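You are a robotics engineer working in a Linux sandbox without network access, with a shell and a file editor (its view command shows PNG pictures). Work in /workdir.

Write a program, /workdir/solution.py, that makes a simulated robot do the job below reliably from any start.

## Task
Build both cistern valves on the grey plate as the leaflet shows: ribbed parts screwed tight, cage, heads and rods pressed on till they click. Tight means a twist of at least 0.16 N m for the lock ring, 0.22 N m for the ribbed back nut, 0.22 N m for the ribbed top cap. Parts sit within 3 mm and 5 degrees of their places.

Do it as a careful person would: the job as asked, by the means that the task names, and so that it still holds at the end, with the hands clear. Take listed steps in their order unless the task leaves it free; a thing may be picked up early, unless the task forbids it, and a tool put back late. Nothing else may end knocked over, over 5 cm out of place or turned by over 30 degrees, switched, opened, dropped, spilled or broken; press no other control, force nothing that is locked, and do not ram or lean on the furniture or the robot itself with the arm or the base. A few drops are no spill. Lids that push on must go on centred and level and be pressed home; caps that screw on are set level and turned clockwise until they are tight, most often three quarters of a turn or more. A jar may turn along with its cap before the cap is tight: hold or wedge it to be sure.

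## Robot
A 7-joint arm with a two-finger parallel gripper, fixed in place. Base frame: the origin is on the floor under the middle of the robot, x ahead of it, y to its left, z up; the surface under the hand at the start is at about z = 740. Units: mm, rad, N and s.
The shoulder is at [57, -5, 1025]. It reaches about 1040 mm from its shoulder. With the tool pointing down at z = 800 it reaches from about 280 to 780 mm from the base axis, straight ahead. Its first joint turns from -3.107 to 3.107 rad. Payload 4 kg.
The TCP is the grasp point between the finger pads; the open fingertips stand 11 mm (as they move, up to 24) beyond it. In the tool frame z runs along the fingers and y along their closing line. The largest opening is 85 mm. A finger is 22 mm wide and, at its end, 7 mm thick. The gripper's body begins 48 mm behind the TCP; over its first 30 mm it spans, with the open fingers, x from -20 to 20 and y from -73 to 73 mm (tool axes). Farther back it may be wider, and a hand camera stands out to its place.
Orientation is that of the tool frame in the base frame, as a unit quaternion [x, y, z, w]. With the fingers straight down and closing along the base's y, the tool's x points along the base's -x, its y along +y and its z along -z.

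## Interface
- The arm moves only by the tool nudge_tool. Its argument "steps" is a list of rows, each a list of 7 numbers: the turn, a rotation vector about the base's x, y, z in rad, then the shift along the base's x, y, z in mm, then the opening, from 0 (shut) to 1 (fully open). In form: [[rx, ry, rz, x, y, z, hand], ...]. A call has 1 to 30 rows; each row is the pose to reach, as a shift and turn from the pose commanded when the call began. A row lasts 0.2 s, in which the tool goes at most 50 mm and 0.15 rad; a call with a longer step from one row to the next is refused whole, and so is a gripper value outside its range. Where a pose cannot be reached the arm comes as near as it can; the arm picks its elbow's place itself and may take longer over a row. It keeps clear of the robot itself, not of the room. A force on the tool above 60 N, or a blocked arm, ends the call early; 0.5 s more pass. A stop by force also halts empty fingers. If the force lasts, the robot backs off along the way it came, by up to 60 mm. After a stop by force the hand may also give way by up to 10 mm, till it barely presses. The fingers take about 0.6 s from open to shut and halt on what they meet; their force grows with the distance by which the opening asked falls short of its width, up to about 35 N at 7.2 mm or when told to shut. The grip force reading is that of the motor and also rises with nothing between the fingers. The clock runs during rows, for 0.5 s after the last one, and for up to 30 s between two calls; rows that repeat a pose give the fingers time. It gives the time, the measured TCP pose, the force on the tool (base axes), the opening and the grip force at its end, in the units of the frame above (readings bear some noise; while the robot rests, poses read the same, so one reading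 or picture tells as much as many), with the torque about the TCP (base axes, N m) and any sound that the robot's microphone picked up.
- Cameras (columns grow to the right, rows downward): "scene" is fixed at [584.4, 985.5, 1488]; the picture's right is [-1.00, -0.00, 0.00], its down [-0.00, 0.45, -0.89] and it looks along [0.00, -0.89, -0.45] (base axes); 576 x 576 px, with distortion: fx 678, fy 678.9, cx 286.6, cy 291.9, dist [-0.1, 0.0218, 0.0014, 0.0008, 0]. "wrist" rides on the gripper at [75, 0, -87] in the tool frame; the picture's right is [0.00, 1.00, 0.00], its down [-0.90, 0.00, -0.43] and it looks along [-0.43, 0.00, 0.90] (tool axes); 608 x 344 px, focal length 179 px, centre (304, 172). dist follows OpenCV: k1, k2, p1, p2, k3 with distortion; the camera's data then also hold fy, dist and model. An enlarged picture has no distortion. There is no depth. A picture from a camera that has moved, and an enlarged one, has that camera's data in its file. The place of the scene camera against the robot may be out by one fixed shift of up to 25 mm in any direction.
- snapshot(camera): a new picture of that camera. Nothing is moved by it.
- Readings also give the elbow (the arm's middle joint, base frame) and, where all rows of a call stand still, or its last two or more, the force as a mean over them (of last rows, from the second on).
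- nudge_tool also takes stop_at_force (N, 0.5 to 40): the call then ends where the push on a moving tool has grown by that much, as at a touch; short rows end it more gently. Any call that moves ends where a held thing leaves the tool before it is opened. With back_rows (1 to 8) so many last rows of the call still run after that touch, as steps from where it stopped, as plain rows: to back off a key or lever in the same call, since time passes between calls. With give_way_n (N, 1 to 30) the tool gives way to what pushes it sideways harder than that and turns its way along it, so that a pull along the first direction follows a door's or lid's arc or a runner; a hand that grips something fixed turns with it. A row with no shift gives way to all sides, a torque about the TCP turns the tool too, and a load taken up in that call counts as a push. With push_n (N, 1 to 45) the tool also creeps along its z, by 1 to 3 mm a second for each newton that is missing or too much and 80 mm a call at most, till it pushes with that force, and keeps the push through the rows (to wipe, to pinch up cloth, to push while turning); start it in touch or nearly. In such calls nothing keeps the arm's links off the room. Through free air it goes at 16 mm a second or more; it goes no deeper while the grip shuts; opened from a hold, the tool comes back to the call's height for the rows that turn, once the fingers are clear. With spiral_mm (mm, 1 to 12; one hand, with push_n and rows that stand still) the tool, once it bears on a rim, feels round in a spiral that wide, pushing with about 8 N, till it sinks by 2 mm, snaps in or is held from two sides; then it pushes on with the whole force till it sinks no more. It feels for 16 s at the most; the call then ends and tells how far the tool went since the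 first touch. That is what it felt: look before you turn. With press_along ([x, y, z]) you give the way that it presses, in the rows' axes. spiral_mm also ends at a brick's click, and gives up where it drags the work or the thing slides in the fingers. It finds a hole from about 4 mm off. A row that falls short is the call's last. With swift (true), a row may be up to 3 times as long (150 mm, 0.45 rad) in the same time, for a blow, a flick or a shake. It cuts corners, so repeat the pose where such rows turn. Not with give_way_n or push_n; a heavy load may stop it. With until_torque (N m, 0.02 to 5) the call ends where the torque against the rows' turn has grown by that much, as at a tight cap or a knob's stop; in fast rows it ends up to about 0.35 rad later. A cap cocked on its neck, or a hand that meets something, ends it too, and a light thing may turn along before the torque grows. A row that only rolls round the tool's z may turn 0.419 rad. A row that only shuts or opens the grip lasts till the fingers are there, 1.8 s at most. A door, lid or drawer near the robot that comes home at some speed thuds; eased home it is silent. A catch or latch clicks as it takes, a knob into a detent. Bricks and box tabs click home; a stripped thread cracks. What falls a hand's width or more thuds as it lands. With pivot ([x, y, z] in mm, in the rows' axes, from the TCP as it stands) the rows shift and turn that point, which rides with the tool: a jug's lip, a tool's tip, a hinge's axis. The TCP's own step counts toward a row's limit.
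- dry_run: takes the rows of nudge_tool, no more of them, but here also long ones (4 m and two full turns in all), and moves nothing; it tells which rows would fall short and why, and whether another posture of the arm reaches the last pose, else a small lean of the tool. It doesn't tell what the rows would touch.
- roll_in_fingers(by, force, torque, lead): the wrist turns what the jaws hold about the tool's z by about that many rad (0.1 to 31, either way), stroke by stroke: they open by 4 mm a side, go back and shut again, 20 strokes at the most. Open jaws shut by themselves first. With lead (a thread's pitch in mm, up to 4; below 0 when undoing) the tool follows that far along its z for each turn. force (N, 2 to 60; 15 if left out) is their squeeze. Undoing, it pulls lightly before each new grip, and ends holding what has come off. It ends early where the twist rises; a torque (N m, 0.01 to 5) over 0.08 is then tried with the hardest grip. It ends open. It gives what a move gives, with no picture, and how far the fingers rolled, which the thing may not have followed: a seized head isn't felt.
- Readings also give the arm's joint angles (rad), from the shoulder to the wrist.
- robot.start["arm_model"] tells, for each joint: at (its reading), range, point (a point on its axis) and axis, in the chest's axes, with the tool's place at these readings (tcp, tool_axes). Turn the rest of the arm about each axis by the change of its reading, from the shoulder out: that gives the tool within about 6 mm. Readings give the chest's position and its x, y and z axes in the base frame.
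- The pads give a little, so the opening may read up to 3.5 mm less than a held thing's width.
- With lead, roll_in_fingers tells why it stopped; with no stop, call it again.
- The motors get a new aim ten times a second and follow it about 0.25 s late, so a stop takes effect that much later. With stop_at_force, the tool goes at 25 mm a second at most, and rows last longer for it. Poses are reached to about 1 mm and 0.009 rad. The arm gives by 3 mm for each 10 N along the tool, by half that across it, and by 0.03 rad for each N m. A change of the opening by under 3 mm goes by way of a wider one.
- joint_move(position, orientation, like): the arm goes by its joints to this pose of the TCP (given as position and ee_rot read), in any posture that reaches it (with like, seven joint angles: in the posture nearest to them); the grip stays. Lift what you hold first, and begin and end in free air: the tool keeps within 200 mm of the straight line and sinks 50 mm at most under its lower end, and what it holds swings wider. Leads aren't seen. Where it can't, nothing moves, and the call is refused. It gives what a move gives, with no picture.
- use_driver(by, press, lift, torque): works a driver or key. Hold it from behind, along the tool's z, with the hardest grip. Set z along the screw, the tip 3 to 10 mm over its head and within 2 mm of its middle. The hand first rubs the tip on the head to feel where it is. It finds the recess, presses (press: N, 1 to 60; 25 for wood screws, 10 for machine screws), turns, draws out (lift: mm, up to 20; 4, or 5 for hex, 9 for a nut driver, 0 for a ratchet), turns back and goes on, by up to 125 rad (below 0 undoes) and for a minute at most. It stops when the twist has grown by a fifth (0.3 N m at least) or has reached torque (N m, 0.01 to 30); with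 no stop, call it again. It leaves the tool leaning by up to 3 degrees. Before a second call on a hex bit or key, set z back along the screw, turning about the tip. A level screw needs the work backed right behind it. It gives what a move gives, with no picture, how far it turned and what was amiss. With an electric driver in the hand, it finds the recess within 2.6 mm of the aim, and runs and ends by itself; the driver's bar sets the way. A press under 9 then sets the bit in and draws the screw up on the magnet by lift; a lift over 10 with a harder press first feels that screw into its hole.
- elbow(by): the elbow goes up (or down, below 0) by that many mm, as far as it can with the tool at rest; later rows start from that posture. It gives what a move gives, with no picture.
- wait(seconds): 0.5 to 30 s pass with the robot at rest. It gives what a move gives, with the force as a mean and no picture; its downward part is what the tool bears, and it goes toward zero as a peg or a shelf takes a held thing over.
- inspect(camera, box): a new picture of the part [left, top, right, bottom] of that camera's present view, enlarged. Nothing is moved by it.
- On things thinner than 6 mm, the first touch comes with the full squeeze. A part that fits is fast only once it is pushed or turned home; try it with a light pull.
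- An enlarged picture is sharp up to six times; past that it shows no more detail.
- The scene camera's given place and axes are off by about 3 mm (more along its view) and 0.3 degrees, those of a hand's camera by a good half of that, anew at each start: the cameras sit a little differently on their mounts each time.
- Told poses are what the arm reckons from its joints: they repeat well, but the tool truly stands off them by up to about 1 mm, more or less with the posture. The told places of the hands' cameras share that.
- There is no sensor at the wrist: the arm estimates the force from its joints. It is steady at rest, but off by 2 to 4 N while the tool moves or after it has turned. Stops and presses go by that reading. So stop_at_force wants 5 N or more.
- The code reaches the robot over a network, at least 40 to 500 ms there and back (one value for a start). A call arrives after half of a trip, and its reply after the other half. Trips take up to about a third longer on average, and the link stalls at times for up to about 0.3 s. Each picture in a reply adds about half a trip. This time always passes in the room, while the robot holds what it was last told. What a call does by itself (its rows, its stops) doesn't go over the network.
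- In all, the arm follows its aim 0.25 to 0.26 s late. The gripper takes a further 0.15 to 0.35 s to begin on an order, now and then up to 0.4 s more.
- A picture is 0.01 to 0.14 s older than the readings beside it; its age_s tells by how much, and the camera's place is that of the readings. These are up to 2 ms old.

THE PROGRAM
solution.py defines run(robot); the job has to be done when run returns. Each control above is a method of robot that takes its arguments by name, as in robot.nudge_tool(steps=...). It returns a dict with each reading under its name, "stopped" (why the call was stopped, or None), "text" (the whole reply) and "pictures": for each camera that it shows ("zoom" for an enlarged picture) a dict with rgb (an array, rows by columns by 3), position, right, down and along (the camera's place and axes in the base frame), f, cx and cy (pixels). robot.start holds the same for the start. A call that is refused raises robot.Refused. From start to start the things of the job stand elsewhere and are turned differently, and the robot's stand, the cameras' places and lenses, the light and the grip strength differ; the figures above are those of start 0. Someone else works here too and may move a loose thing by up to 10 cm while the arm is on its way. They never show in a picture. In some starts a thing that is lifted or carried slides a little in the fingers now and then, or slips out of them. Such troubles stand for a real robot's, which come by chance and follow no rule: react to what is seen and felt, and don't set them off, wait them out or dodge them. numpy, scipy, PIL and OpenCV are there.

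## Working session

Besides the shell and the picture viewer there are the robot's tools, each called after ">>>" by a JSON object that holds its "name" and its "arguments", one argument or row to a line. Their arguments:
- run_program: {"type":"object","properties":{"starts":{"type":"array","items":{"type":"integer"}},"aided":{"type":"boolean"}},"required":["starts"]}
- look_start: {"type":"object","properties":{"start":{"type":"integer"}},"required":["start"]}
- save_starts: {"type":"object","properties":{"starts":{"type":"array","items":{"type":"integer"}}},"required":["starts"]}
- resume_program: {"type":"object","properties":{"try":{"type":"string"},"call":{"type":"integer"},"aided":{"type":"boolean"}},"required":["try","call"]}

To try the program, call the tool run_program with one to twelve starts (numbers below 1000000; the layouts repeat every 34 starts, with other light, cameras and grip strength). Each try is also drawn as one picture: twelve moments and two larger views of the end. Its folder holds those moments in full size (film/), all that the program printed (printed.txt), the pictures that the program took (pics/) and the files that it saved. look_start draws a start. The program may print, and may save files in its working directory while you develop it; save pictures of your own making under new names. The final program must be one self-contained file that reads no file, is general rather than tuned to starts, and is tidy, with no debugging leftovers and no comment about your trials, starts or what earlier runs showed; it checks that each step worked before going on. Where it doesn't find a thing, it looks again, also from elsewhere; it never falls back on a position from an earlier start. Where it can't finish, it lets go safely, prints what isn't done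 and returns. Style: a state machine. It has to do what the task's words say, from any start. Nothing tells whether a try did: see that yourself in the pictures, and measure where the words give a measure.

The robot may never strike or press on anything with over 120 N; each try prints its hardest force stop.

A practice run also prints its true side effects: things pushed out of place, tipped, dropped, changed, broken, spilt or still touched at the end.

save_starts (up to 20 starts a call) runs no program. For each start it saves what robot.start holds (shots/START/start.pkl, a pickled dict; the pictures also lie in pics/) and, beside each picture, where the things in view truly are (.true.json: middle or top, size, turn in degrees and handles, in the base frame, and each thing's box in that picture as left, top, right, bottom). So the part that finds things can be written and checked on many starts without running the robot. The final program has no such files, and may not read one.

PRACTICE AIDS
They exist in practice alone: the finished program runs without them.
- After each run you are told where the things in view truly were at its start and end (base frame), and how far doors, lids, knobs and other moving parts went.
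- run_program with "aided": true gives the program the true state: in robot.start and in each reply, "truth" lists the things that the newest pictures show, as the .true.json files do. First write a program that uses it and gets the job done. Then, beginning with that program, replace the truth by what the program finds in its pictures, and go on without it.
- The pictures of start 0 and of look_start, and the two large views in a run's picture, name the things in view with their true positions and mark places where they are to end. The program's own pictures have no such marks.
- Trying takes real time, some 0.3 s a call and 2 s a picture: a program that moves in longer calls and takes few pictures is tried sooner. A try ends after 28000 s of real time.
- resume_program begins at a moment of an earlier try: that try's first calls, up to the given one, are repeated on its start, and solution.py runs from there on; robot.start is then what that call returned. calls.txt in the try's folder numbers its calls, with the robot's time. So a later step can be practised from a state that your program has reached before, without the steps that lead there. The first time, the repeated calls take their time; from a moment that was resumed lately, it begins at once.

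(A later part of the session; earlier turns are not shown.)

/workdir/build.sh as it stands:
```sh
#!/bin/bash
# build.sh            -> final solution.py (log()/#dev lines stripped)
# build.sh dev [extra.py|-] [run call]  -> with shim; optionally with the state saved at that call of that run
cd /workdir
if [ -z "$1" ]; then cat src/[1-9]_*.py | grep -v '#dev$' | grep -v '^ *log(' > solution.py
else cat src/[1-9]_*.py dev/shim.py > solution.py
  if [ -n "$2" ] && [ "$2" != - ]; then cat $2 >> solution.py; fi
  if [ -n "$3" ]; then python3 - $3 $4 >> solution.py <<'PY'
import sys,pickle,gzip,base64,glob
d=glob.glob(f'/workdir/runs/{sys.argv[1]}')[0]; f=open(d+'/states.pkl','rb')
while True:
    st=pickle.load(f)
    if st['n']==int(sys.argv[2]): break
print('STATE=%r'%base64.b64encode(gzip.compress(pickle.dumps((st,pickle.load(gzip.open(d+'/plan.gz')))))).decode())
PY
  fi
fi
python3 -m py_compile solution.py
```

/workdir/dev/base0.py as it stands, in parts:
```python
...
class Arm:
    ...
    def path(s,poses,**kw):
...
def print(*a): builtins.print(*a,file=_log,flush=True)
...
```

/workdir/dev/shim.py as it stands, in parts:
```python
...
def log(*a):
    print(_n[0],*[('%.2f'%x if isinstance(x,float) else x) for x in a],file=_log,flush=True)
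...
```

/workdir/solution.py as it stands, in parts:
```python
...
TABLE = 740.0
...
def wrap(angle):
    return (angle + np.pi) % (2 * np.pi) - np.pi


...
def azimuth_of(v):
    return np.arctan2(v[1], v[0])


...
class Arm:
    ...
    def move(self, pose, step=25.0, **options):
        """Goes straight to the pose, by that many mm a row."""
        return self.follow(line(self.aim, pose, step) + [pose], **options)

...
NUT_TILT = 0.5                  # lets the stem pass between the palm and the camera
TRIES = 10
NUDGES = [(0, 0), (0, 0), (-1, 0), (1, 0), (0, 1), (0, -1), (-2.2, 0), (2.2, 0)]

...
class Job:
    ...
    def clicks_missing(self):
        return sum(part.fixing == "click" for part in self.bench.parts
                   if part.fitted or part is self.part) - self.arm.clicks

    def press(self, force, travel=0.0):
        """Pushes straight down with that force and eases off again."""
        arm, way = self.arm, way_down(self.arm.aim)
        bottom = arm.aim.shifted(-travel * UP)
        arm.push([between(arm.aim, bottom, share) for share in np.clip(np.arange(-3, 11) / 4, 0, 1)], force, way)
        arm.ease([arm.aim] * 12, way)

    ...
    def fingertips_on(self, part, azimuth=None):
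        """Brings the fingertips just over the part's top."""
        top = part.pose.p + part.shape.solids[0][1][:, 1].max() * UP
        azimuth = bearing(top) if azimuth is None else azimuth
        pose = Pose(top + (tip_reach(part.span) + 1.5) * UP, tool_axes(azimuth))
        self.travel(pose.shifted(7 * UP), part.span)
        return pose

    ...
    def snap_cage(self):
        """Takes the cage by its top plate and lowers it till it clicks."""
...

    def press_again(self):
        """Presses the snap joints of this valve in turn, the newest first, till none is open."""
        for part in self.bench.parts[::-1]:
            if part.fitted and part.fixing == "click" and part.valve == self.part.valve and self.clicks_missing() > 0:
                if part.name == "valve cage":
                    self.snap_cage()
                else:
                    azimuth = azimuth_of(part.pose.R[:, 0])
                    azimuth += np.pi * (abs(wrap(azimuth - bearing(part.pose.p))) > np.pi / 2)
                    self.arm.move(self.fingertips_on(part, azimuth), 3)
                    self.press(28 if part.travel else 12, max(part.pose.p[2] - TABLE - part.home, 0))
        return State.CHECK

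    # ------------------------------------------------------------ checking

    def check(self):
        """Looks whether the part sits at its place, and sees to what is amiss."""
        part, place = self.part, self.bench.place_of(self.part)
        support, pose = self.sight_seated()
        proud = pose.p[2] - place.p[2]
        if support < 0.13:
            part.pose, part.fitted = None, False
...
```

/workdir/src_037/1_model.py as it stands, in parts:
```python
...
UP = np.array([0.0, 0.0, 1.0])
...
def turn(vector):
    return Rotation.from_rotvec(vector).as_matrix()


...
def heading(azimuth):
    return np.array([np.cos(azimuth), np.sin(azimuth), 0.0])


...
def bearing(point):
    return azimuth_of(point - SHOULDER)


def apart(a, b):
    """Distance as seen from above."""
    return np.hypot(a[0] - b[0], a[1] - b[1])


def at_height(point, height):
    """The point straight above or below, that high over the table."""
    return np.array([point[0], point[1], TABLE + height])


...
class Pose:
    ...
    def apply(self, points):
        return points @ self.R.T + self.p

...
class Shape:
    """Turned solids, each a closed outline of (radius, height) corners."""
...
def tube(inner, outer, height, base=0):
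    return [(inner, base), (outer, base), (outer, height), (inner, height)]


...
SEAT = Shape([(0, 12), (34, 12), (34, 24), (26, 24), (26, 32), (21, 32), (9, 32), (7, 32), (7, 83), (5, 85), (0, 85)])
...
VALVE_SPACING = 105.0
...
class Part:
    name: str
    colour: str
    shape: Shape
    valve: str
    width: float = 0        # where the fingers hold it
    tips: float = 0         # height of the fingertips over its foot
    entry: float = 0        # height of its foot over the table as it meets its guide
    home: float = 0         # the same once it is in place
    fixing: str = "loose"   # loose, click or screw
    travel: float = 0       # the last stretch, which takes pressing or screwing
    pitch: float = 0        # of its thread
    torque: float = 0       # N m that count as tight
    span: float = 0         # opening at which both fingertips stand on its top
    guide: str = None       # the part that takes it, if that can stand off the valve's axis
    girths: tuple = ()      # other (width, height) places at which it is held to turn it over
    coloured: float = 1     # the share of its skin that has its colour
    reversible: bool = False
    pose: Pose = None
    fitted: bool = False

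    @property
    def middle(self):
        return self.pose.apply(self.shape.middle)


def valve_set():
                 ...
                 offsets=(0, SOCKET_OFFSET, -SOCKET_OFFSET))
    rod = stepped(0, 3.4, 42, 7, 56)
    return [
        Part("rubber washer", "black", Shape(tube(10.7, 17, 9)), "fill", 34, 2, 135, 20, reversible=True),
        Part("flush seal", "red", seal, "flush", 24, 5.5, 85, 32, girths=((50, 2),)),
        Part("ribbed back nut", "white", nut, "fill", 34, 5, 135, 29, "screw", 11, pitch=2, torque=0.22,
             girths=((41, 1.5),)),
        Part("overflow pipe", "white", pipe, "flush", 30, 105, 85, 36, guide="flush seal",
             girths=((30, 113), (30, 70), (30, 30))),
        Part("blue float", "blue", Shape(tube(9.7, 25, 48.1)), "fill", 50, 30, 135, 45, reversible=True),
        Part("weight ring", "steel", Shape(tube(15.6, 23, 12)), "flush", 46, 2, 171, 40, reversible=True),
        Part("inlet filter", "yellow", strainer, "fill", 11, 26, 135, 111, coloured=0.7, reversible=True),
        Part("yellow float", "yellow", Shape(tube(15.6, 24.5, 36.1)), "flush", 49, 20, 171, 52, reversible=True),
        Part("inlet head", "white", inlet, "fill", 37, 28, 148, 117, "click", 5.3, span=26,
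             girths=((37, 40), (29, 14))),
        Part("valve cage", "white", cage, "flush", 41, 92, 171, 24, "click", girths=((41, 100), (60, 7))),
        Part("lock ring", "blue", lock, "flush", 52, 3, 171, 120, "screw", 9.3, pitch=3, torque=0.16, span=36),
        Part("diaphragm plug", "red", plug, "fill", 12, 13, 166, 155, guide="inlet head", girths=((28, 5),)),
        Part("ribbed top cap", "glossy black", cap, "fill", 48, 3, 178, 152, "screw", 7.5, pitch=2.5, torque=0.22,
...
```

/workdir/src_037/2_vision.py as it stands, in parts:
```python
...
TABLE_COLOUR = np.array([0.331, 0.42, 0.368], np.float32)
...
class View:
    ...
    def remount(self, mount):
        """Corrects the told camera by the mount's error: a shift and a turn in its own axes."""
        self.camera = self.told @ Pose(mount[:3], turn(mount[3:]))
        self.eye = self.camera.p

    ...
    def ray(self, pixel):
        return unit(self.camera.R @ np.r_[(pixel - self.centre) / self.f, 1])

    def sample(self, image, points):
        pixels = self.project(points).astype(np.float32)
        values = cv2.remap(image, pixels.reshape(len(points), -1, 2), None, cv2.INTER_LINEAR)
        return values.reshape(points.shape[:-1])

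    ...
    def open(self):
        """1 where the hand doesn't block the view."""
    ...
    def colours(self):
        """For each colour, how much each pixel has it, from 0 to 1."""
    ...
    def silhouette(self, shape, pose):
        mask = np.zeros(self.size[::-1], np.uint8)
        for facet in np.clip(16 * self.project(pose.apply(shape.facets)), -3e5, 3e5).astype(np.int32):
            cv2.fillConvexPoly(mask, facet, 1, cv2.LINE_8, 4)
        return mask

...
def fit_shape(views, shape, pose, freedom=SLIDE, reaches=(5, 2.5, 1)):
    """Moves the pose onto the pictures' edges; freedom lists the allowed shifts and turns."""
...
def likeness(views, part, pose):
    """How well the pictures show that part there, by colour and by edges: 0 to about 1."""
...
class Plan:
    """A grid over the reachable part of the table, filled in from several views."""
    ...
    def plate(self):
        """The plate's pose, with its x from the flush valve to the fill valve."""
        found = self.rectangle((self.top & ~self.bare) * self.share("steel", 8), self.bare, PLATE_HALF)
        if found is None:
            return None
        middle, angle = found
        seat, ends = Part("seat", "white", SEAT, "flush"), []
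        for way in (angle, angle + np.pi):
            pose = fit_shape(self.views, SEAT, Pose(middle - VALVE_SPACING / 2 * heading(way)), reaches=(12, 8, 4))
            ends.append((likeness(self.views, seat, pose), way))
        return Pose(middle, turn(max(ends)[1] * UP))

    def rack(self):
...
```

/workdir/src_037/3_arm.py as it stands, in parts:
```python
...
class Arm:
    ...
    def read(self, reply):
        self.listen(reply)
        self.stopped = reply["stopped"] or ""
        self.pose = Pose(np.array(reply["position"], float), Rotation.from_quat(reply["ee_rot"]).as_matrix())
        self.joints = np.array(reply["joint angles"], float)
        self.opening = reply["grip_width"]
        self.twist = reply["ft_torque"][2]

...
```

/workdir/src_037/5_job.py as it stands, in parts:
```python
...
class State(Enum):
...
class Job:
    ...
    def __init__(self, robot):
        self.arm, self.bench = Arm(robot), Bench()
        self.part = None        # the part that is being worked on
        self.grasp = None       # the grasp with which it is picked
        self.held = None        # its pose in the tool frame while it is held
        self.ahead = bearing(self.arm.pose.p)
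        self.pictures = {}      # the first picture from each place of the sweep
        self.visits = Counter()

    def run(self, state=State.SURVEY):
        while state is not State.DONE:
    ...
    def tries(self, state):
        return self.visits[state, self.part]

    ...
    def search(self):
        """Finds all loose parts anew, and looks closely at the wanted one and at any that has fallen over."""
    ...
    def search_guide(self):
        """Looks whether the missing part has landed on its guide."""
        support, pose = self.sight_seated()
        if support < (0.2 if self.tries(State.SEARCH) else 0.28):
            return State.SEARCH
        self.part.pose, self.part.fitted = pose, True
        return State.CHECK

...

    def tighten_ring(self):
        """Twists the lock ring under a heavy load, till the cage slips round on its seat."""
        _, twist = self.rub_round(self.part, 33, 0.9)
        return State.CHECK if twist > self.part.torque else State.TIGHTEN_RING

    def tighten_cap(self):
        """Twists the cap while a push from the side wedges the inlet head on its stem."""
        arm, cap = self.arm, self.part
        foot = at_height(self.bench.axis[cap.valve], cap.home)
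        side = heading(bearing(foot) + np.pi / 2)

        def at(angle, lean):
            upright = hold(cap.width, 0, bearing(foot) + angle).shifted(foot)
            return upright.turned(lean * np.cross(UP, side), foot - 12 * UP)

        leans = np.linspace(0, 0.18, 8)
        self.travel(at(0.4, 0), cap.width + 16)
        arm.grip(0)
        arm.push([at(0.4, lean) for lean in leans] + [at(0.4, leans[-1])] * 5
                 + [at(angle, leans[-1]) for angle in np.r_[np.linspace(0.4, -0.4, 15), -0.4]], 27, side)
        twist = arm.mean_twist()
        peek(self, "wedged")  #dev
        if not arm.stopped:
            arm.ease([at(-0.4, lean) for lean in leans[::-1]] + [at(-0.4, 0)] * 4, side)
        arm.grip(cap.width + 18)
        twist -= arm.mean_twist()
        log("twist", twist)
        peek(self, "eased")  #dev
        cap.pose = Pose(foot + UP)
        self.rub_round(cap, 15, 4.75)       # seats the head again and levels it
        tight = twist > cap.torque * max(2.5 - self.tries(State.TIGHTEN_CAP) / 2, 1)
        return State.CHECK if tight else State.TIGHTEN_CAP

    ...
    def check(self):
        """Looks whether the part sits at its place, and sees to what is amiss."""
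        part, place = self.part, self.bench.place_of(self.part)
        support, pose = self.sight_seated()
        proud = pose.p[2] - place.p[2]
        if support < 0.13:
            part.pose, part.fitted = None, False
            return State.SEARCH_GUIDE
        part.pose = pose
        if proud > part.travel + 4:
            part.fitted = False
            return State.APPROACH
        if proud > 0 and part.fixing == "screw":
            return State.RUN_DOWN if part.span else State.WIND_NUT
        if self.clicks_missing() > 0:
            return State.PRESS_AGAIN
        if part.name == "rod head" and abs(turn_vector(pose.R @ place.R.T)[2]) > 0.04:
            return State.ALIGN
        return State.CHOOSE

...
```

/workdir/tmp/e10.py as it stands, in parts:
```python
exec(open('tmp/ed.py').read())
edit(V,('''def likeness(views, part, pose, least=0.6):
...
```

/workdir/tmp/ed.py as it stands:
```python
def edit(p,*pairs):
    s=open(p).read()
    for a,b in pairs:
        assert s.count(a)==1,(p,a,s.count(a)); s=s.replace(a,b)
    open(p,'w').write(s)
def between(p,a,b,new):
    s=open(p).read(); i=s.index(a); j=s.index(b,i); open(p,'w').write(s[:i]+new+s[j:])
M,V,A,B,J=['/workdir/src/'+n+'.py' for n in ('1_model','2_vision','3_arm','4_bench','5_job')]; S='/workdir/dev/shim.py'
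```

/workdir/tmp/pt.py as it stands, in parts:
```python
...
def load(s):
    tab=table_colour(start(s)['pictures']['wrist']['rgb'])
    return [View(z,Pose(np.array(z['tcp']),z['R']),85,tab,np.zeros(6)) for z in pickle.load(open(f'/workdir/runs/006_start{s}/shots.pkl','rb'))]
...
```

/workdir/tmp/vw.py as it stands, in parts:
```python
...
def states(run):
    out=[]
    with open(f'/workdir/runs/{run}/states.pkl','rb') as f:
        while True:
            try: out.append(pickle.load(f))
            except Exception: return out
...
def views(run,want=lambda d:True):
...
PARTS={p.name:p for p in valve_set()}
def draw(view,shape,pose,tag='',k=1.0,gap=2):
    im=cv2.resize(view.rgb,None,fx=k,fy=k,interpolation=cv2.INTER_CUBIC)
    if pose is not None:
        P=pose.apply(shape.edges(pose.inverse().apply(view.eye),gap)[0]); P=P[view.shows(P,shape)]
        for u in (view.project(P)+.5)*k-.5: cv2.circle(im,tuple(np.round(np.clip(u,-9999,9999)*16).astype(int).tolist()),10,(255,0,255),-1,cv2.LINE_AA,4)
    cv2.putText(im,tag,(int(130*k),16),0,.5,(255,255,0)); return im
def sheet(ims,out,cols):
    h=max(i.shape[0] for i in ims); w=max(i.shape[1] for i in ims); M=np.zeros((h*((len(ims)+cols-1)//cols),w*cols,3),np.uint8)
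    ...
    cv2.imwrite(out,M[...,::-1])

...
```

```bash
cd /workdir/tmp && cat > q8.py <<'EOF'
from vw import *
import os
runs=sorted(os.path.basename(d) for d in glob.glob('/workdir/runs/03[57]_*'))
def val(v):
    rgb=cv2.GaussianBlur(v.rgb.astype(np.float32)+1,(0,0),.8)*(TABLE_COLOUR/v.table); h=cv2.cvtColor(rgb,cv2.COLOR_RGB2HSV)[...,2]
    t=v.colours['table']; return h/(np.median(h[t>.5]) if t.mean()>.05 else TABLE_COLOUR[1]), t.mean()
ims=[]
for run in runs:
    D=views(run,lambda d:d['tag']=='check' and d['name'] in('overflow pipe','weight ring')); txt=run
    for n in('weight ring','overflow pipe'):
        for d in [d for d in D if d['name']==n][-2:]:
            v=d['view']; part=PARTS['weight ring']; pose=Pose(at_height(d['axis']['flush'],40)); 
            m=(v.silhouette(part.shape,pose)>0)&(v.silhouette(Shape(tube(0,15.5,135)),pose)==0)
            h,t=val(v); txt+=' | %.2f %s'%(t,np.percentile(h[m],[15,50,85]))
        if len(ims)<16: ims.append(v.rgb[:220,170:-170])
    print(txt)
sheet(ims,'a.png',8)
EOF
time python3 q8.py
```

```text
035_start70 | 0.29 [0.63 1.12 1.72] | 0.37 [0.84 1.06 1.39] | 0.43 [0.85 1.24 1.55] | 0.51 [1.48 1.87 2.  ]
035_start71 | 0.31 [0.54 1.01 1.93] | 0.52 [0.63 1.   1.24] | 0.45 [0.82 1.28 1.67] | 0.64 [0.85 1.44 1.69]
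035_start72 | 0.36 [0.81 1.33 2.48] | 0.44 [0.83 1.1  1.3 ] | 0.53 [0.95 1.25 1.46] | 0.61 [1.2  1.6  1.81]
035_start75 | 0.32 [0.57 1.01 1.68] | 0.53 [0.65 0.96 1.16] | 0.49 [0.78 1.19 1.55] | 0.68 [0.89 1.36 1.58]
035_start76 | 0.31 [0.54 0.96 1.87] | 0.49 [0.63 1.09 1.33] | 0.49 [0.7  1.22 1.56] | 0.45 [1.44 1.97 2.09]
035_start77 | 0.33 [0.57 1.01 1.93] | 0.49 [0.69 0.98 1.26] | 0.48 [0.85 1.22 1.64] | 0.64 [0.92 1.33 1.63]
035_start81 | 0.35 [0.72 1.25 2.47] | 0.43 [0.94 1.14 1.33] | 0.58 [0.87 1.2  1.44] | 0.59 [1.11 1.63 1.79]
035_start87 | 0.30 [0.54 0.98 2.  ] | 0.51 [0.69 1.   1.16] | 0.50 [0.75 1.18 1.56] | 0.62 [0.95 1.46 1.75]
037_start68 | 0.30 [0.55 0.98 1.78] | 0.52 [0.66 0.95 1.1 ] | 0.47 [0.79 1.15 1.52] | 0.70 [0.88 1.27 1.52]
037_start69 | 0.30 [0.68 1.27 2.44] | 0.39 [0.93 1.17 1.43] | 0.43 [0.93 1.32 1.66] | 0.52 [1.43 1.77 1.96]
037_start73 | 0.30 [0.59 0.96 1.62] | 0.52 [0.72 1.   1.1 ] | 0.48 [0.88 1.21 1.59] | 0.57 [1.28 1.73 1.87]
037_start78 | 0.29 [0.6  1.07 1.98] | 0.40 [0.83 1.07 1.36] | 0.49 [0.82 1.17 1.55] | 0.54 [1.42 1.81 1.97]
037_start79 | 0.31 [0.55 1.01 1.72] | 0.41 [0.88 1.15 1.48] | 0.52 [0.78 1.09 1.45] | 0.70 [0.91 1.22 1.51]
037_start80 | 0.30 [0.56 0.99 1.98] | 0.40 [0.88 1.08 1.32] | 0.49 [0.78 1.16 1.56] | 0.65 [0.9  1.34 1.56]
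037_start82 | 0.35 [0.78 1.35 2.24] | 0.50 [0.94 1.17 1.37] | 0.52 [0.92 1.27 1.44] | 0.67 [1.17 1.67 1.84]
037_start86 | 0.35 [0.65 1.05 1.52] | 0.52 [0.81 0.99 1.09] | 0.56 [0.82 1.06 1.29] | 0.66 [0.94 1.22 1.41]
real	0m2.442s
user	0m2.351s
sys	0m0.256s
```

View /workdir/tmp/a.png

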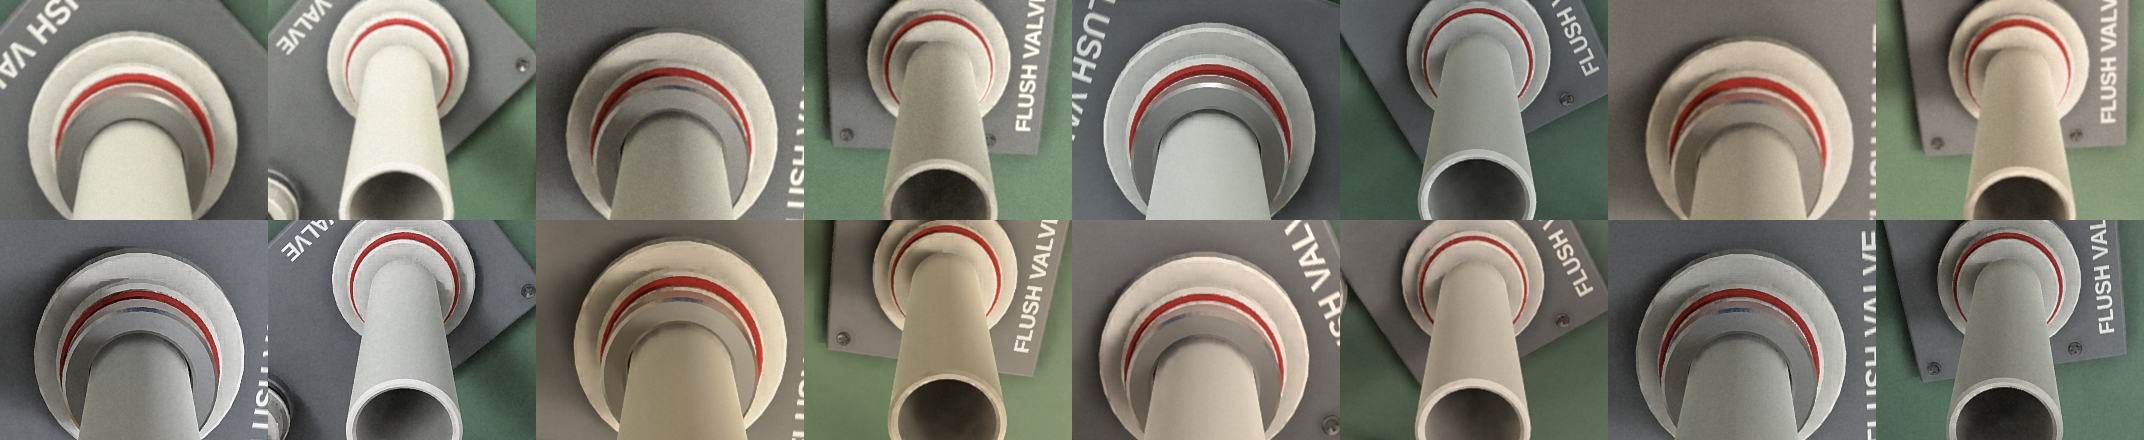

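```bash
cd /workdir && cat > tmp/ring.py <<'EOF'
import glob,re,sys
for pat in sys.argv[1:]:
  for f in sorted(glob.glob(f'/workdir/runs/{pat}*/log.txt')):
    out=[]
    for l in open(f):
        m=re.match(r'\d+ (rubbed) lock ring REL (\S+) base (\S+)',l)
        if m: out.append('%.0f[%.0f]'%(float(m[2]),float(m[3])))
        m=re.match(r'\d+ rub 33 .* twist (\S+)',l)
        if m: out.append('(%s)'%m[1])
    if out: print(f.split('/')[3],' '.join(out[-7:]))
EOF
python3 tmp/ring.py 031 032 033 035 037; grep -l crack runs/0*/log.txt; grep -ho "'heard': [^}]*" runs/03[57]*/log.txt | sed 's/[0-9.]\+//g' | sort | uniq -c | sort -rn | head -12 | cut -c1-200; for s in 68 69 73 78 79 80 82 86; do grep stroke runs/037_start$s/log.txt | tail -7 | awk '{printf "%s/%s/%s ",$3,$4,$5}'; echo; done
```

```text
031_start0 209[28] 298[28] 28[27] 133[15] 125[157] (0.31) 119[130]
031_start10 124[45] 215[44] 305[43] 50[29] 41[176] (0.44) 33[152]
031_start12 262[-4] 352[-4] 83[-5] 193[-19] 181[166] (0.28) 173[144]
031_start14 2[89] 92[88] 82[-109] (0.12) 75[-125] (0.30) 74[-153]
031_start15 306[40] 34[40] 124[40] 229[25] 222[168] (0.41) 215[149]
031_start16 53[32] 142[32] 232[31] 338[16] 329[160] (0.48) 322[130]
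031_start17 58[151] 147[151] 236[151] 343[134] 332[-66] (0.39) 325[-88]
031_start5 315[-45] 56[-55] 50[64] (0.11) 47[42] (0.33) 47[13]
032_start47 327[-142] 63[-148] 52[19] (0.10) 45[-2] (0.30) 45[-33]
033_start38 329[-46] 58[-46] 146[-46] 254[-56] 245[80] (0.45) 238[56]
033_start41 158[-79] 247[-79] 337[-80] 86[-97] 75[52] (0.33) 67[32]
033_start53 44[51] 133[51] 223[50] 329[36] 321[160] (0.34) 315[130]
035_start70 (0.31)
035_start71 (0.16)
035_start72 (0.25)
035_start75 (0.49)
035_start76 (0.33)
035_start77 (0.13) (0.27)
035_start81 (0.31)
035_start87 (0.15) (0.20)
037_start68 (0.22)
037_start69 (0.21)
037_start73 (0.30)
037_start78 (0.48)
037_start79 (0.32)
037_start80 (0.08) (0.25)
037_start82 (0.28)
037_start86 (0.35)
     98 'heard': 'snap'
     19 'heard': 'pop'
      9 'heard': 'pop, snap'
      4 'heard': 'snap, pop'
      1 'heard': 'thud'
2.10/29.71/0 2.10/29.04/0 2.10/29/0 1.48/29/0 0.27/29/1 0.28/29/2 0.28/29/3 
2.10/29.69/0 2.10/29.02/0 2.10/29/0 1.48/29/0 0.19/29/1 0.31/29/2 0.00/29/3 
1.82/29/0 1.82/29/0 1.50/29/0 0.26/29/1 0.30/29/2 0.92/29/2 0.25/29/3 
2.10/29.55/0 1.20/29.17/0 0.96/29/0 0.38/29/1 1.98/29/1 0.76/29/2 0.23/29/3 
1.82/29.57/0 1.82/29/0 1.82/29/0 1.71/29/0 0.44/29/1 0.05/29/2 0.46/29/3 
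0.89/29.15/0 1.82/29/0 1.26/29/0 0.87/29/0 0.03/29/1 0.54/29/2 0.04/29/3 
2.10/29.48/0 2.10/29/0 1.08/29/0 1.89/29/0 0.01/29/1 0.03/29/2 0.04/29/3 
2.10/29.42/0 2.10/29/0 1.37/29/0 1.06/29/0 0.26/29/1 0.26/29/2 0.25/29/3 
```

```bash
cd /workdir && python3 - <<'EOF'
exec(open('tmp/ed.py').read())
edit(M,('''    reversible: bool = False
''','''    proof: float = 0.14     # the support from which it counts as seen on its guide
    reversible: bool = False
'''),('''             girths=((30, 113), (30, 70), (30, 30))),''','''             girths=((30, 113), (30, 70), (30, 30)), proof=0.27),'''),
('''46, 2, 171, 40, reversible=True)''','''46, 2, 171, 40, proof=0.35, reversible=True)'''))
edit(J,('''        self.visits = Counter()
''','''        self.visits = Counter()
        self.twists = Counter()
'''),
('if support < (0.2 if self.tries(State.SEARCH) else 0.28):','if support < max(self.part.proof, 0.2):'),
('''        if support < 0.13:
            part.pose, part.fitted = None, False
            return State.SEARCH_GUIDE
''','''        if support < part.proof:
            part.pose, part.fitted = None, False
            return State.SEARCH if self.tries(State.SEARCH_GUIDE) else State.SEARCH_GUIDE
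'''),
('''    def tighten_ring(self):''','''    def tight(self, twist, margin):
        """A twist is read only roughly, so those that are high enough must add up to a multiple of what is asked."""
        self.twists[self.part] += twist * (twist > self.part.torque)
        return self.twists[self.part] > margin * self.part.torque

    def tighten_ring(self):'''),
('State.CHECK if twist > self.part.torque else','State.CHECK if self.tight(twist, 1.5) else'),
('''        tight = twist > cap.torque * max(2.5 - self.tries(State.TIGHTEN_CAP) / 2, 1)
        return State.CHECK if tight else''','''        return State.CHECK if self.tight(twist, 3.5) else'''))
edit(V,('''            ends.append((likeness(self.views, seat, pose), way))
        return Pose(middle, turn(max(ends)[1] * UP))
''','''            ends.append((likeness(self.views, seat, pose), way, pose.p))
        _, way, foot = max(ends)
        return Pose(foot + VALVE_SPACING / 2 * heading(way), turn(way * UP))
'''))
EOF
cd tmp && cat > q9.py <<'EOF'
from vw import *
import multiprocessing as mp, os, vw, re
runs=sys.argv[1:] or sorted(os.path.basename(d) for d in glob.glob('/workdir/runs/03[1257]_*'))
def one(run):
    S=states(run); D=views(run,lambda d:d['tag']=='scan' and d['n']<40); L=[]; vw.log=lambda *a:L.append(a)
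    for d in D: d['view'].remount(np.zeros(6))
    pl=Plan([d['view'] for d in D]); P=pl.plate(); T=Pose(*S[-1]['plate'])
    seat=Part("seat","white",SEAT,"flush")
    e=[likeness(pl.views,seat,fit_shape(pl.views,SEAT,Pose(P.apply(s*52.5*heading(0))),reaches=(12,8,4))) for s in(-1,1)]
    return '%s rect %.2f %.1f seat %.1f fill %.1f ends %.2f %.2f'%(run[:3]+run[9:],L[0][2],apart(L[0][3][0],T.p),apart(P.apply(-52.5*heading(0)),S[-1]['axis']['flush']),apart(P.apply(52.5*heading(0)),S[-1]['axis']['fill']),*e)
R=mp.Pool(2).map(one,runs,1)
for a,b in zip(R[::2],R[1::2]): print(a,' | ',b)
EOF
time python3 q9.py
```

```text
0310 rect 0.90 3.2 seat 2.5 fill 1.9 ends 0.49 0.09  |  03110 rect 0.92 1.7 seat 0.4 fill 1.9 ends 0.43 0.08
03112 rect 0.80 4.1 seat 1.3 fill 3.1 ends 0.41 0.09  |  03114 rect 0.87 1.1 seat 0.7 fill 1.0 ends 0.46 0.11
03115 rect 0.92 3.4 seat 2.3 fill 1.2 ends 0.46 0.09  |  03116 rect 0.85 3.4 seat 1.5 fill 0.6 ends 0.41 0.11
03117 rect 0.85 9.4 seat 3.6 fill 2.1 ends 0.42 0.10  |  0315 rect 0.90 5.4 seat 3.5 fill 1.9 ends 0.50 0.09
03235 rect 0.89 1.2 seat 0.6 fill 1.2 ends 0.51 0.10  |  03238 rect 0.85 2.8 seat 1.6 fill 2.8 ends 0.42 0.10
03241 rect 0.88 2.1 seat 3.6 fill 5.2 ends 0.45 0.09  |  03242 rect 0.90 0.6 seat 1.3 fill 2.8 ends 0.40 0.11
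03245 rect 0.87 1.1 seat 3.5 fill 4.8 ends 0.46 0.09  |  03247 rect 0.83 2.0 seat 2.5 fill 3.9 ends 0.49 0.13
03249 rect 0.87 2.1 seat 1.1 fill 1.6 ends 0.44 0.08  |  03253 rect 0.85 4.1 seat 0.7 fill 1.2 ends 0.45 0.09
03570 rect 0.89 0.3 seat 2.4 fill 4.0 ends 0.42 0.11  |  03571 rect 0.86 1.4 seat 0.7 fill 2.2 ends 0.38 0.10
03572 rect 0.84 6.0 seat 2.3 fill 4.0 ends 0.45 0.13  |  03575 rect 0.85 4.5 seat 1.3 fill 2.3 ends 0.36 0.09
03576 rect 0.89 0.8 seat 0.3 fill 1.9 ends 0.44 0.11  |  03577 rect 0.89 5.2 seat 3.7 fill 2.0 ends 0.41 0.11
03581 rect 0.85 7.8 seat 2.5 fill 3.5 ends 0.48 0.11  |  03587 rect 0.88 2.7 seat 1.6 fill 3.0 ends 0.44 0.09
03768 rect 0.87 2.0 seat 0.5 fill 2.1 ends 0.43 0.10  |  03769 rect 0.88 6.7 seat 2.8 fill 3.6 ends 0.42 0.09
03773 rect 0.82 5.5 seat 0.9 fill 1.0 ends 0.41 0.09  |  03778 rect 0.90 3.8 seat 2.2 fill 3.7 ends 0.48 0.10
03779 rect 0.88 5.5 seat 1.9 fill 3.3 ends 0.47 0.08  |  03780 rect 0.84 2.9 seat 1.4 fill 3.1 ends 0.45 0.09
03782 rect 0.89 10.2 seat 3.6 fill 4.5 ends 0.48 0.10  |  03786 rect 0.90 2.8 seat 1.2 fill 0.3 ends 0.52 0.10
real	0m49.614s
user	1m33.236s
sys	0m1.799s
```

```bash
cd /workdir/tmp && cat > q10.py <<'EOF'
from vw import *
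import os
runs=sorted(os.path.basename(d) for d in glob.glob('/workdir/runs/03[57]_*'))
ims=[]
for run in runs:
    S=states(run); T=Pose(*S[-1]['plate']); D=views(run,lambda d:d['tag']=='scan' and d['n']<40)
    out=T.R[:,1]*np.sign(T.R[:,1]@heading(bearing(T.p)))
    b=pickle.load(gzip.open(f'/workdir/runs/{run}/plan.gz'))
    ims.append(cv2.imread(sorted(glob.glob(f'/workdir/runs/{run}/film/*'))[0])[...,::-1])
print(glob.glob(f'/workdir/runs/{run}/film/*'))
EOF
python3 q10.py; ls ../shots/0 ../shots/0/pics; python3 -c "
import json;d=json.load(open('/workdir/shots/0/pics/000_scene.true.json'));print(str(d)[:900])"
```

```text
['/workdir/runs/037_start86/film/08_1144s.png', '/workdir/runs/037_start86/film/01_54s.png', '/workdir/runs/037_start86/film/05_429s.png', '/workdir/runs/037_start86/film/11_1862s.png', '/workdir/runs/037_start86/film/04_304s.png', '/workdir/runs/037_start86/film/00_0s.png', '/workdir/runs/037_start86/film/02_126s.png', '/workdir/runs/037_start86/film/10_1654s.png', '/workdir/runs/037_start86/film/07_923s.png', '/workdir/runs/037_start86/film/06_667s.png', '/workdir/runs/037_start86/film/03_183s.png', '/workdir/runs/037_start86/film/09_1341s.png']
../shots/0:
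pics
start.pkl

../shots/0/pics:
000_scene.json
000_scene.png
000_scene.true.json
000_wrist.json
000_wrist.png
000_wrist.true.json
{'time_s': 0.0, 'things': [{'name': 'flush seal', 'centre': [728.0, -267.0, 747.0], 'size': [50.0, 48.0, 14.0], 'yaw': -31.0, 'tilt': 0, 'foot_top_z': [740.0, 754.0], 'box': [215, 337, 239, 351]}, {'name': 'overflow pipe', 'centre': [532.0, -157.0, 807.0], 'size': [46.0, 44.0, 135.0], 'yaw': 49.0, 'tilt': 0, 'foot_top_z': [740.0, 875.0], 'box': [309, 310, 332, 380]}, {'name': 'weight ring', 'centre': [828.0, 34.0, 746.0], 'size': [46.0, 44.0, 12.0], 'yaw': 113.0, 'tilt': 0, 'foot_top_z': [740.0, 752.0], 'box': [143, 420, 170, 441]}, {'name': 'yellow float', 'centre': [449.0, -137.0, 758.0], 'size': [49.0, 47.0, 36.0], 'yaw': 77.0, 'tilt': 0, 'foot_top_z': [740.0, 776.0], 'box': [350, 358, 377, 386]}, {'name': 'rubber washer', 'centre': [560.0, -448.0, 744.0], 'size': [34.0, 32.0, 9.0], 'yaw': -164.0, 'tilt': 0, 'foot_top_z': [740.0, 749.0], 'box': [297, 299, 311, 309]}, {'name': 'blue fl
```

```bash
cd /workdir/tmp && cat > q10.py <<'EOF'
from vw import *
import os
runs=sorted(os.path.basename(d) for d in glob.glob('/workdir/runs/03[57]_*'))
ims=[]
for run in runs[::1]:
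    im=cv2.imread(f'/workdir/runs/{run}/film/00_0s.png')[...,::-1]
    im=im[150:400,:,:].copy(); cv2.putText(im,run,(5,20),0,.6,(255,0,0),2); ims.append(im)
sheet(ims[:12],'a.png',3)
EOF
python3 q10.py
```

```text
(no output)
```

View /workdir/tmp/a.png

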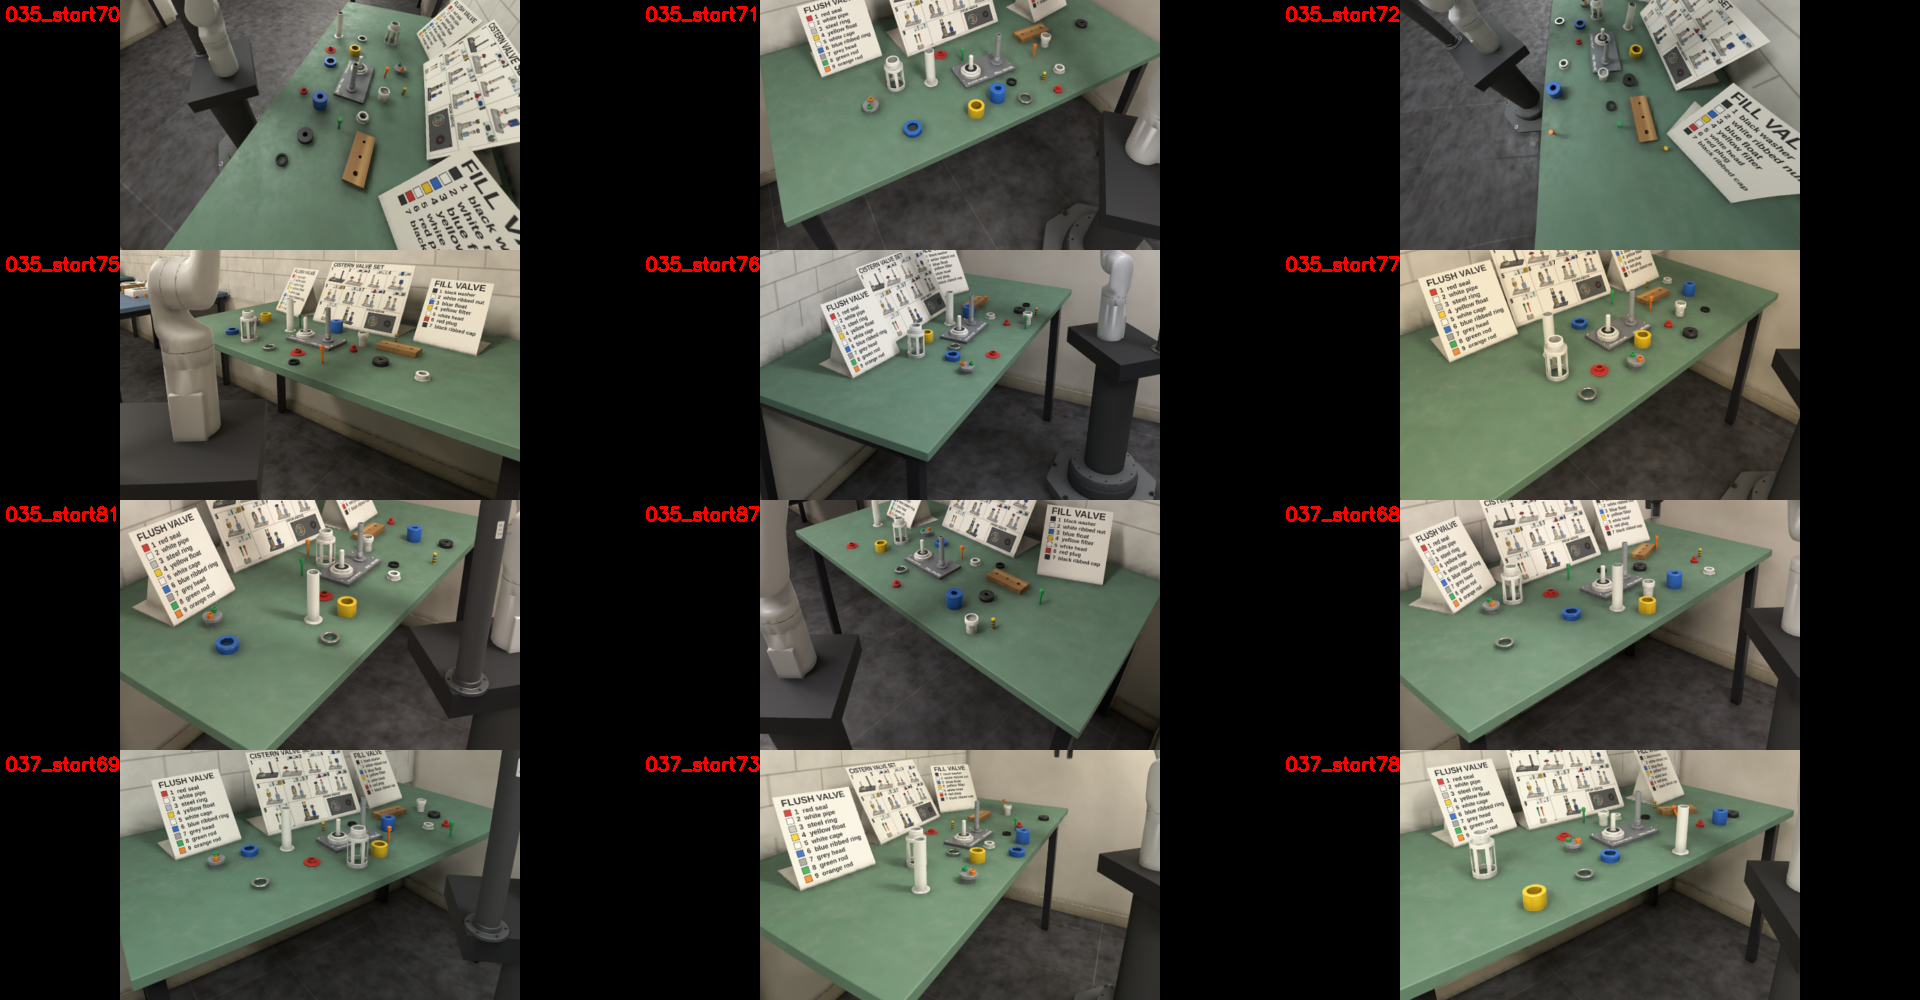

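```bash
cd /workdir && python3 - <<'EOF'
exec(open('tmp/ed.py').read())
between(J,'    def press_again(self):','    # ------------------------------------------------------------ checking','''    def press_again(self):
        """Presses the snap joints in turn till none is open, beginning with the newest of this valve."""
        joints = [part for part in self.bench.parts[::-1] if part.fitted and part.fixing == "click"]
        for part in sorted(joints, key=lambda joint: joint.valve != self.part.valve):
            if self.clicks_missing() <= 0:
                break
            if part.name == "valve cage":
                self.snap_cage()
            else:
                azimuth = azimuth_of(part.pose.R[:, 0])
                azimuth += np.pi * (abs(wrap(azimuth - bearing(part.pose.p))) > np.pi / 2)
                self.arm.move(self.fingertips_on(part, azimuth), 3)
                self.press(28 if part.travel else 12, max(part.pose.p[2] - TABLE - part.home, 0))
        return State.CHECK

''')
edit(J,('TRIES = 10\n','TRIES = 12                      # of one step on one part\n'))
EOF
./build.sh && wc solution.py && awk 'length>120{print FILENAME": "FNR": "length}' solution.py; python3 -m pyflakes solution.py; python3 - <<'EOF'
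import ast,re,collections
s=open('/workdir/solution.py').read(); t=ast.parse(s)
names=collections.Counter(re.findall(r'[A-Za-z_]\w*',s))
for n in ast.walk(t):
    if isinstance(n,(ast.FunctionDef,ast.ClassDef)) and names[n.name]+names[n.name.upper()]*(n.name!=n.name.upper())<2: print('unused def',n.name)
    if isinstance(n,ast.FunctionDef):
        st={x.id for x in ast.walk(n) if isinstance(x,ast.Name) and isinstance(x.ctx,ast.Store)}|{a.arg for a in n.args.args}; ld={x.id for x in ast.walk(n) if isinstance(x,ast.Name) and isinstance(x.ctx,ast.Load)}
        if st-ld-{'_','self'}: print('unused var',n.name,st-ld)
    if isinstance(n,ast.Name) and n.id.isupper() and names[n.id]<2: print('unused const',n.id)
    if isinstance(n,ast.alias) and names[(n.asname or n.name)]<2: print('unused import',n.name)
import builtins
defined={x.id for x in ast.walk(t) if isinstance(x,ast.Name) and isinstance(x.ctx,ast.Store)}|{x.name for x in ast.walk(t) if isinstance(x,(ast.FunctionDef,ast.ClassDef,ast.ExceptHandler))}|{x.arg for x in ast.walk(t) if isinstance(x,ast.arg)}|{x.asname or x.name for x in ast.walk(t) if isinstance(x,ast.alias)}|set(dir(builtins))
print('undefined',{x.id for x in ast.walk(t) if isinstance(x,ast.Name)}-defined)
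EOF
grep -n '#' solution.py | grep -v -- '# ----' | cut -c1-140; grep -c . solution.py; grep -n -B1 -A3 'except Hindered' solution.py; for s in 68 82; do tmp/S 037_start$s | grep -A3 PRESS_AGAIN | cut -c1-100; done
```

```text
 1920 10983 92112 solution.py
unused def __matmul__
unused def ray
unused def __getitem__
undefined set()
231:    width: float = 0        # where the fingers hold it
232:    tips: float = 0         # height of the fingertips over its foot
233:    entry: float = 0        # height of its foot over the table as it meets its guide
234:    home: float = 0         # the same once it is in place
235:    fixing: str = "loose"   # loose, click or screw
236:    travel: float = 0       # the last stretch, which takes pressing or screwing
237:    pitch: float = 0        # of its thread
238:    torque: float = 0       # N m that count as tight
239:    span: float = 0         # opening at which both fingertips stand on its top
240:    guide: str = None       # the part that takes it, if that can stand off the valve's axis
241:    girths: tuple = ()      # other (width, height) places at which it is held to turn it over
242:    coloured: float = 1     # the share of its skin that has its colour
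243:    proof: float = 0.14     # the support from which it counts as seen on its guide
356:    opening: float          # with which the fingers come and go
357:    fitting: bool = True    # whether the part can be fitted from it
1036:        self.missed = []        # tool poses that have failed
1309:SEEN = 0.24                     # likeness from which a part counts as seen
1310:TOUCH = 7                       # N that count as a touch
1311:NUT_TILT = 0.5                  # lets the stem pass between the palm and the camera
1312:TRIES = 12                      # of one step on one part
1353:        self.part = None        # the part that is being worked on
1354:        self.grasp = None       # the grasp with which it is picked
1355:        self.held = None        # its pose in the tool frame while it is held
1357:        self.pictures = {}      # the first picture from each place of the sweep
1401:        sway = 50 * np.clip(abs(arm.joints[2]) - 0.3, 0, 1)     # the tool swings out as the elbow goes back up
1485:            return np.zeros(3)      # hidden from here: the grip will tell
1842:        self.rub_round(cap, 15, 4.75)       # seats the head again and levels it
1625
1369-                state = State.RECOVER
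1370:            except Hindered:
1371-                continue
1372-
1373-    def tries(self, state):
498 == PRESS_AGAIN lock ring 1 clicks 1 real 1228
498 hold 51.00 ((46.92043768042117, 76), 0.0, ([-0.51, 0.8 , 0. , 1.25, 0. , 1.09, 0.28]))
505 == CHECK lock ring 2 clicks 2 real 1243
511 check lock ring 0.47 [-0.18 -0.22 0. ] 
--
737 == PRESS_AGAIN rod head 1 clicks 2 real 1934
742 hold 69.02 ((1.1467281230262694, 76), 1.1, ([-0.04, 1.11, 0. , 1.17, 0.99, 1.51, 0.79]))
748 == CHECK rod head 2 clicks 3 real 1981
755 check rod head 0.43 [-0.53 -0.12 0. ] 
667 == PRESS_AGAIN lock ring 1 clicks 1 real 1583
667 hold 50.94 ((46.937611633954134, 76), 0.0, ([0.67, 0.66, 0. , 1.54, 0. , 0.95, -0. ]))
674 == CHECK lock ring 2 clicks 2 real 1595
680 check lock ring 0.45 [-0.22 -0.03 0. ] 
--
834 == PRESS_AGAIN rod head 1 clicks 2 real 2073
839 hold 68.82 ((1.0240048699621145, 76), 1.1, ([1.24, 0.91, 0. , 1.74, 1.19, 1.24, 0.51]))
845 == CHECK rod head 2 clicks 3 real 2119
852 check rod head 0.46 [-0.43 -0.17 0. ] 
python3.13: No module named pyflakes
```

```bash
cd /workdir && python3 - <<'EOF'
exec(open('tmp/ed.py').read())
between(V,'    def ray(self, pixel):','    def sample(','')
EOF
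cat > tmp/snd.py <<'EOF'
import glob,re,sys
for pat in sys.argv[1:]:
  for f in sorted(glob.glob(f'/workdir/runs/{pat}*/log.txt')):
    out=[];st=''
    for l in open(f):
        m=re.match(r'\d+ == (\w+) (.*?) \d+ clicks',l)
        if m: st=''.join(w[0] for w in m[1].split('_'))+m[1][1:2].lower()+':'+''.join(w[0] for w in m[2].split())
        m=re.search(r"'heard': '([^']*)'|picture heard (.*)",l)
        if m: out.append(st+(m[1] or 'pic'+m[2]).replace('snap','+').replace('pop','-').replace(', ',''))
    if out: print(f.split('/')[3].replace('_start','/'),' '.join(out))
EOF
python3 tmp/snd.py 031 035 037; grep -ho "'heard': [^}]*" runs/*/log.txt | sort | uniq -c | sort -rn | head -12 | cut -c1-100
```

```text
031/0 Cl:ih+ In:vc+ Re:lr- PAr:lr+ Cl:rh+- PAr:rh+ In:gpr+ In:opr+
031/10 Ca:ihthud Cl:ih+ In:vc+ RDu:lr- PAr:lr+ Cl:rh-+ PAr:rh+ In:gpr+ In:opr+
031/12 Cl:ih+ In:vc+ In:lr- PAr:lr+ Cl:rh-+ PAr:rh+ In:gpr+ In:opr+
031/14 Cl:ih+ Ca:vcthud In:vc+ RDu:lr- PAr:lr+ Cl:rh-+ PAr:rh+ In:gpr+ In:opr+
031/15 Cl:ih+ In:vc+ RDu:lr- PAr:lr+ Ca:dpthud
031/16 Cl:ih+ In:vc+ RDu:lr- PAr:lr+ Cl:rh-+ PAr:rh+ In:gpr+ In:opr+
031/17 Cl:ih+ In:vc+ RDu:lr- PAr:lr+ Ca:rhthud Cl:rh+- PAr:rh+ In:gpr+ In:opr+
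031/5 Cl:ih+ In:vc+ RDu:lr- PAr:lr+ Cl:rh+- PAr:rh+ In:gpr+ In:opr+
035/70 Cl:ih+ In:vc+ RDu:lr- PAr:lr+ Cl:rh-+ PAr:rh+ In:gpr+ In:opr+
035/71 Cl:ih+ In:vc+ RDu:lr- PAr:lr+ Cl:rh-+ PAr:rh+ In:gpr+ In:opr+
035/72 Cl:ih+ In:vc+ RDu:lr- PAr:lr+ In:rh- Cl:rh+ PAr:rh+ In:gpr+ In:opr+
035/75 Cl:ih+ In:vc+ RDu:lr- PAr:lr+ Cl:rh-+ PAr:rh+ In:gpr+
035/76 Cl:ih+ In:vc+ RDu:lr- PAr:lr+ Cl:rh-+ PAr:rh+ In:gpr+ In:opr+
035/77 Cl:ih+ In:vc+ RDu:lr- PAr:lr+ Cl:rh-+ PAr:rh+ In:gpr+ In:opr+
035/81 Cl:ih+ In:vc+ RDu:lr- PAr:lr+ In:rh- Cl:rh+ PAr:rh+ In:gpr+ In:opr+
035/87 Cl:ih+ In:vc+ RDu:lr- PAr:lr+ Cl:rh-+ PAr:rh+ In:gpr+ In:opr+
037/68 Cl:ih+ In:vc+ RDu:lr- PAr:lr+ Cl:rh+- PAr:rh+ In:gpr+ In:opr+
037/69 Cl:ih+ In:vc+ RDu:lr- PAr:lr+ Cl:rh+- PAr:rh+ In:gpr+ In:opr+
037/73 Cl:ih+ In:vc+ RDu:lr- PAr:lr+ Cl:rh-+ PAr:rh+ In:gpr+ In:opr+
037/78 Cl:ih+ In:vc+ RDu:lr- PAr:lr+ Cl:rh-+ PAr:rh+ In:gpr+ In:opr+
037/79 Cl:ih+ In:vc+ RDu:lr- PAr:lr+ Ca:rhthud Cl:rh+- PAr:rh+ In:gpr+ In:opr+
037/80 Cl:ih+ In:vc+ In:lr- PAr:lr+ Cl:rh+- PAr:rh+ In:gpr+ In:opr+
037/82 Cl:ih+ In:vc+ RDu:lr- PAr:lr+ In:rh- Cl:rh+ PAr:rh+ In:gpr+ In:opr+
037/86 Cl:ih+ In:vc+ RDu:lr- PAr:lr+ Cl:rh-+ PAr:rh+ In:gpr+ In:opr+
    307 'heard': 'snap'
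    106 'heard': 'pop'
     51 'heard': 'thud'
     24 'heard': 'pop, snap'
     10 'heard': 'snap, pop'
      3 'heard': 'thud, thud'
      2 'heard': 'snap', 'stops so far': '1, the hardest at 64 N'
      1 'heard': 'thud', 'stops so far': '1, the hardest at 64 N'
      1 'heard': 'snap', 'stops so far': '1, the hardest at 64 N', 'stopped in row 25': "the force o
      1 'heard': 'snap', 'stops so far': '1, the hardest at 64 N', 'stopped in row 11': "the force o
      1 'heard': 'pop', 'stops so far': '1, the hardest at 64 N', 'fingers rolled': 0.017, 'strokes'
```

```bash
cd /workdir/tmp && cat > q11.py <<'EOF'
from vw import *
import os
for run in sorted(os.path.basename(d) for p in sys.argv[1:] for d in glob.glob(f'/workdir/runs/{p}_*')):
    D=views(run,lambda d:d['tag'] in('parked','rubbed','wound'))
    if not D or D[-1]['tag']!='parked': continue
    rel=lambda T,a,b:(T[a]['yaw']-(T[b]['yaw'] if b else 0))%360
    E=D[-1]['truth']
    print(run,[(rel([d for d in D if d['name']==a and d['tag']!='parked'][-1]['truth'],a,b),rel(E,a,b)) for a,b in(('lock ring','valve cage'),('ribbed top cap','inlet head'),('ribbed back nut',None))],'tilts',{k:v['tilt'] for k,v in E.items() if k in PARTS and v['tilt']>1})
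EOF
python3 q11.py 031 033
```

```text
031_start0 [(119.0, 119.0), (92.0, 92.0), (16.0, 16.0)] tilts {}
031_start10 [(33.0, 33.0), (331.0, 331.0), (207.0, 207.0)] tilts {}
031_start12 [(173.0, 172.0), (231.0, 231.0), (174.0, 174.0)] tilts {}
031_start14 [(74.0, 74.0), (154.0, 154.0), (107.0, 107.0)] tilts {'inlet filter': 2}
031_start16 [(322.0, 322.0), (221.0, 221.0), (300.0, 300.0)] tilts {}
031_start17 [(325.0, 325.0), (322.0, 322.0), (128.0, 128.0)] tilts {}
031_start5 [(47.0, 47.0), (196.0, 196.0), (69.0, 69.0)] tilts {}
033_start41 [(67.0, 67.0), (311.0, 311.0), (59.0, 59.0)] tilts {'inlet filter': 180}
033_start53 [(315.0, 314.0), (200.0, 200.0), (62.0, 62.0)] tilts {}
```

```bash
cd /workdir/tmp && cat > q12.py <<'EOF'
from vw import *
import os
ims=[]
for name in ('inlet filter','blue float','yellow float','rubber washer','weight ring'):
    got={}
    for run in sorted(os.path.basename(d) for d in glob.glob('/workdir/runs/03[23]_*')):
        for d in views(run,lambda d:d['name']==name and d['tag'] in('loose',) and d['truth'][name]['tilt']//60 not in got):
            got[d['truth'][name]['tilt']//60]=d
    for k in sorted(got):
        d=got[k]; ims.append(draw(d['view'],None,None,'%s %s'%(name,d['truth'][name]['tilt']))[:,130:-130])
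sheet(ims,'a.png',5)
EOF
python3 q12.py
```

```text
(no output)
```

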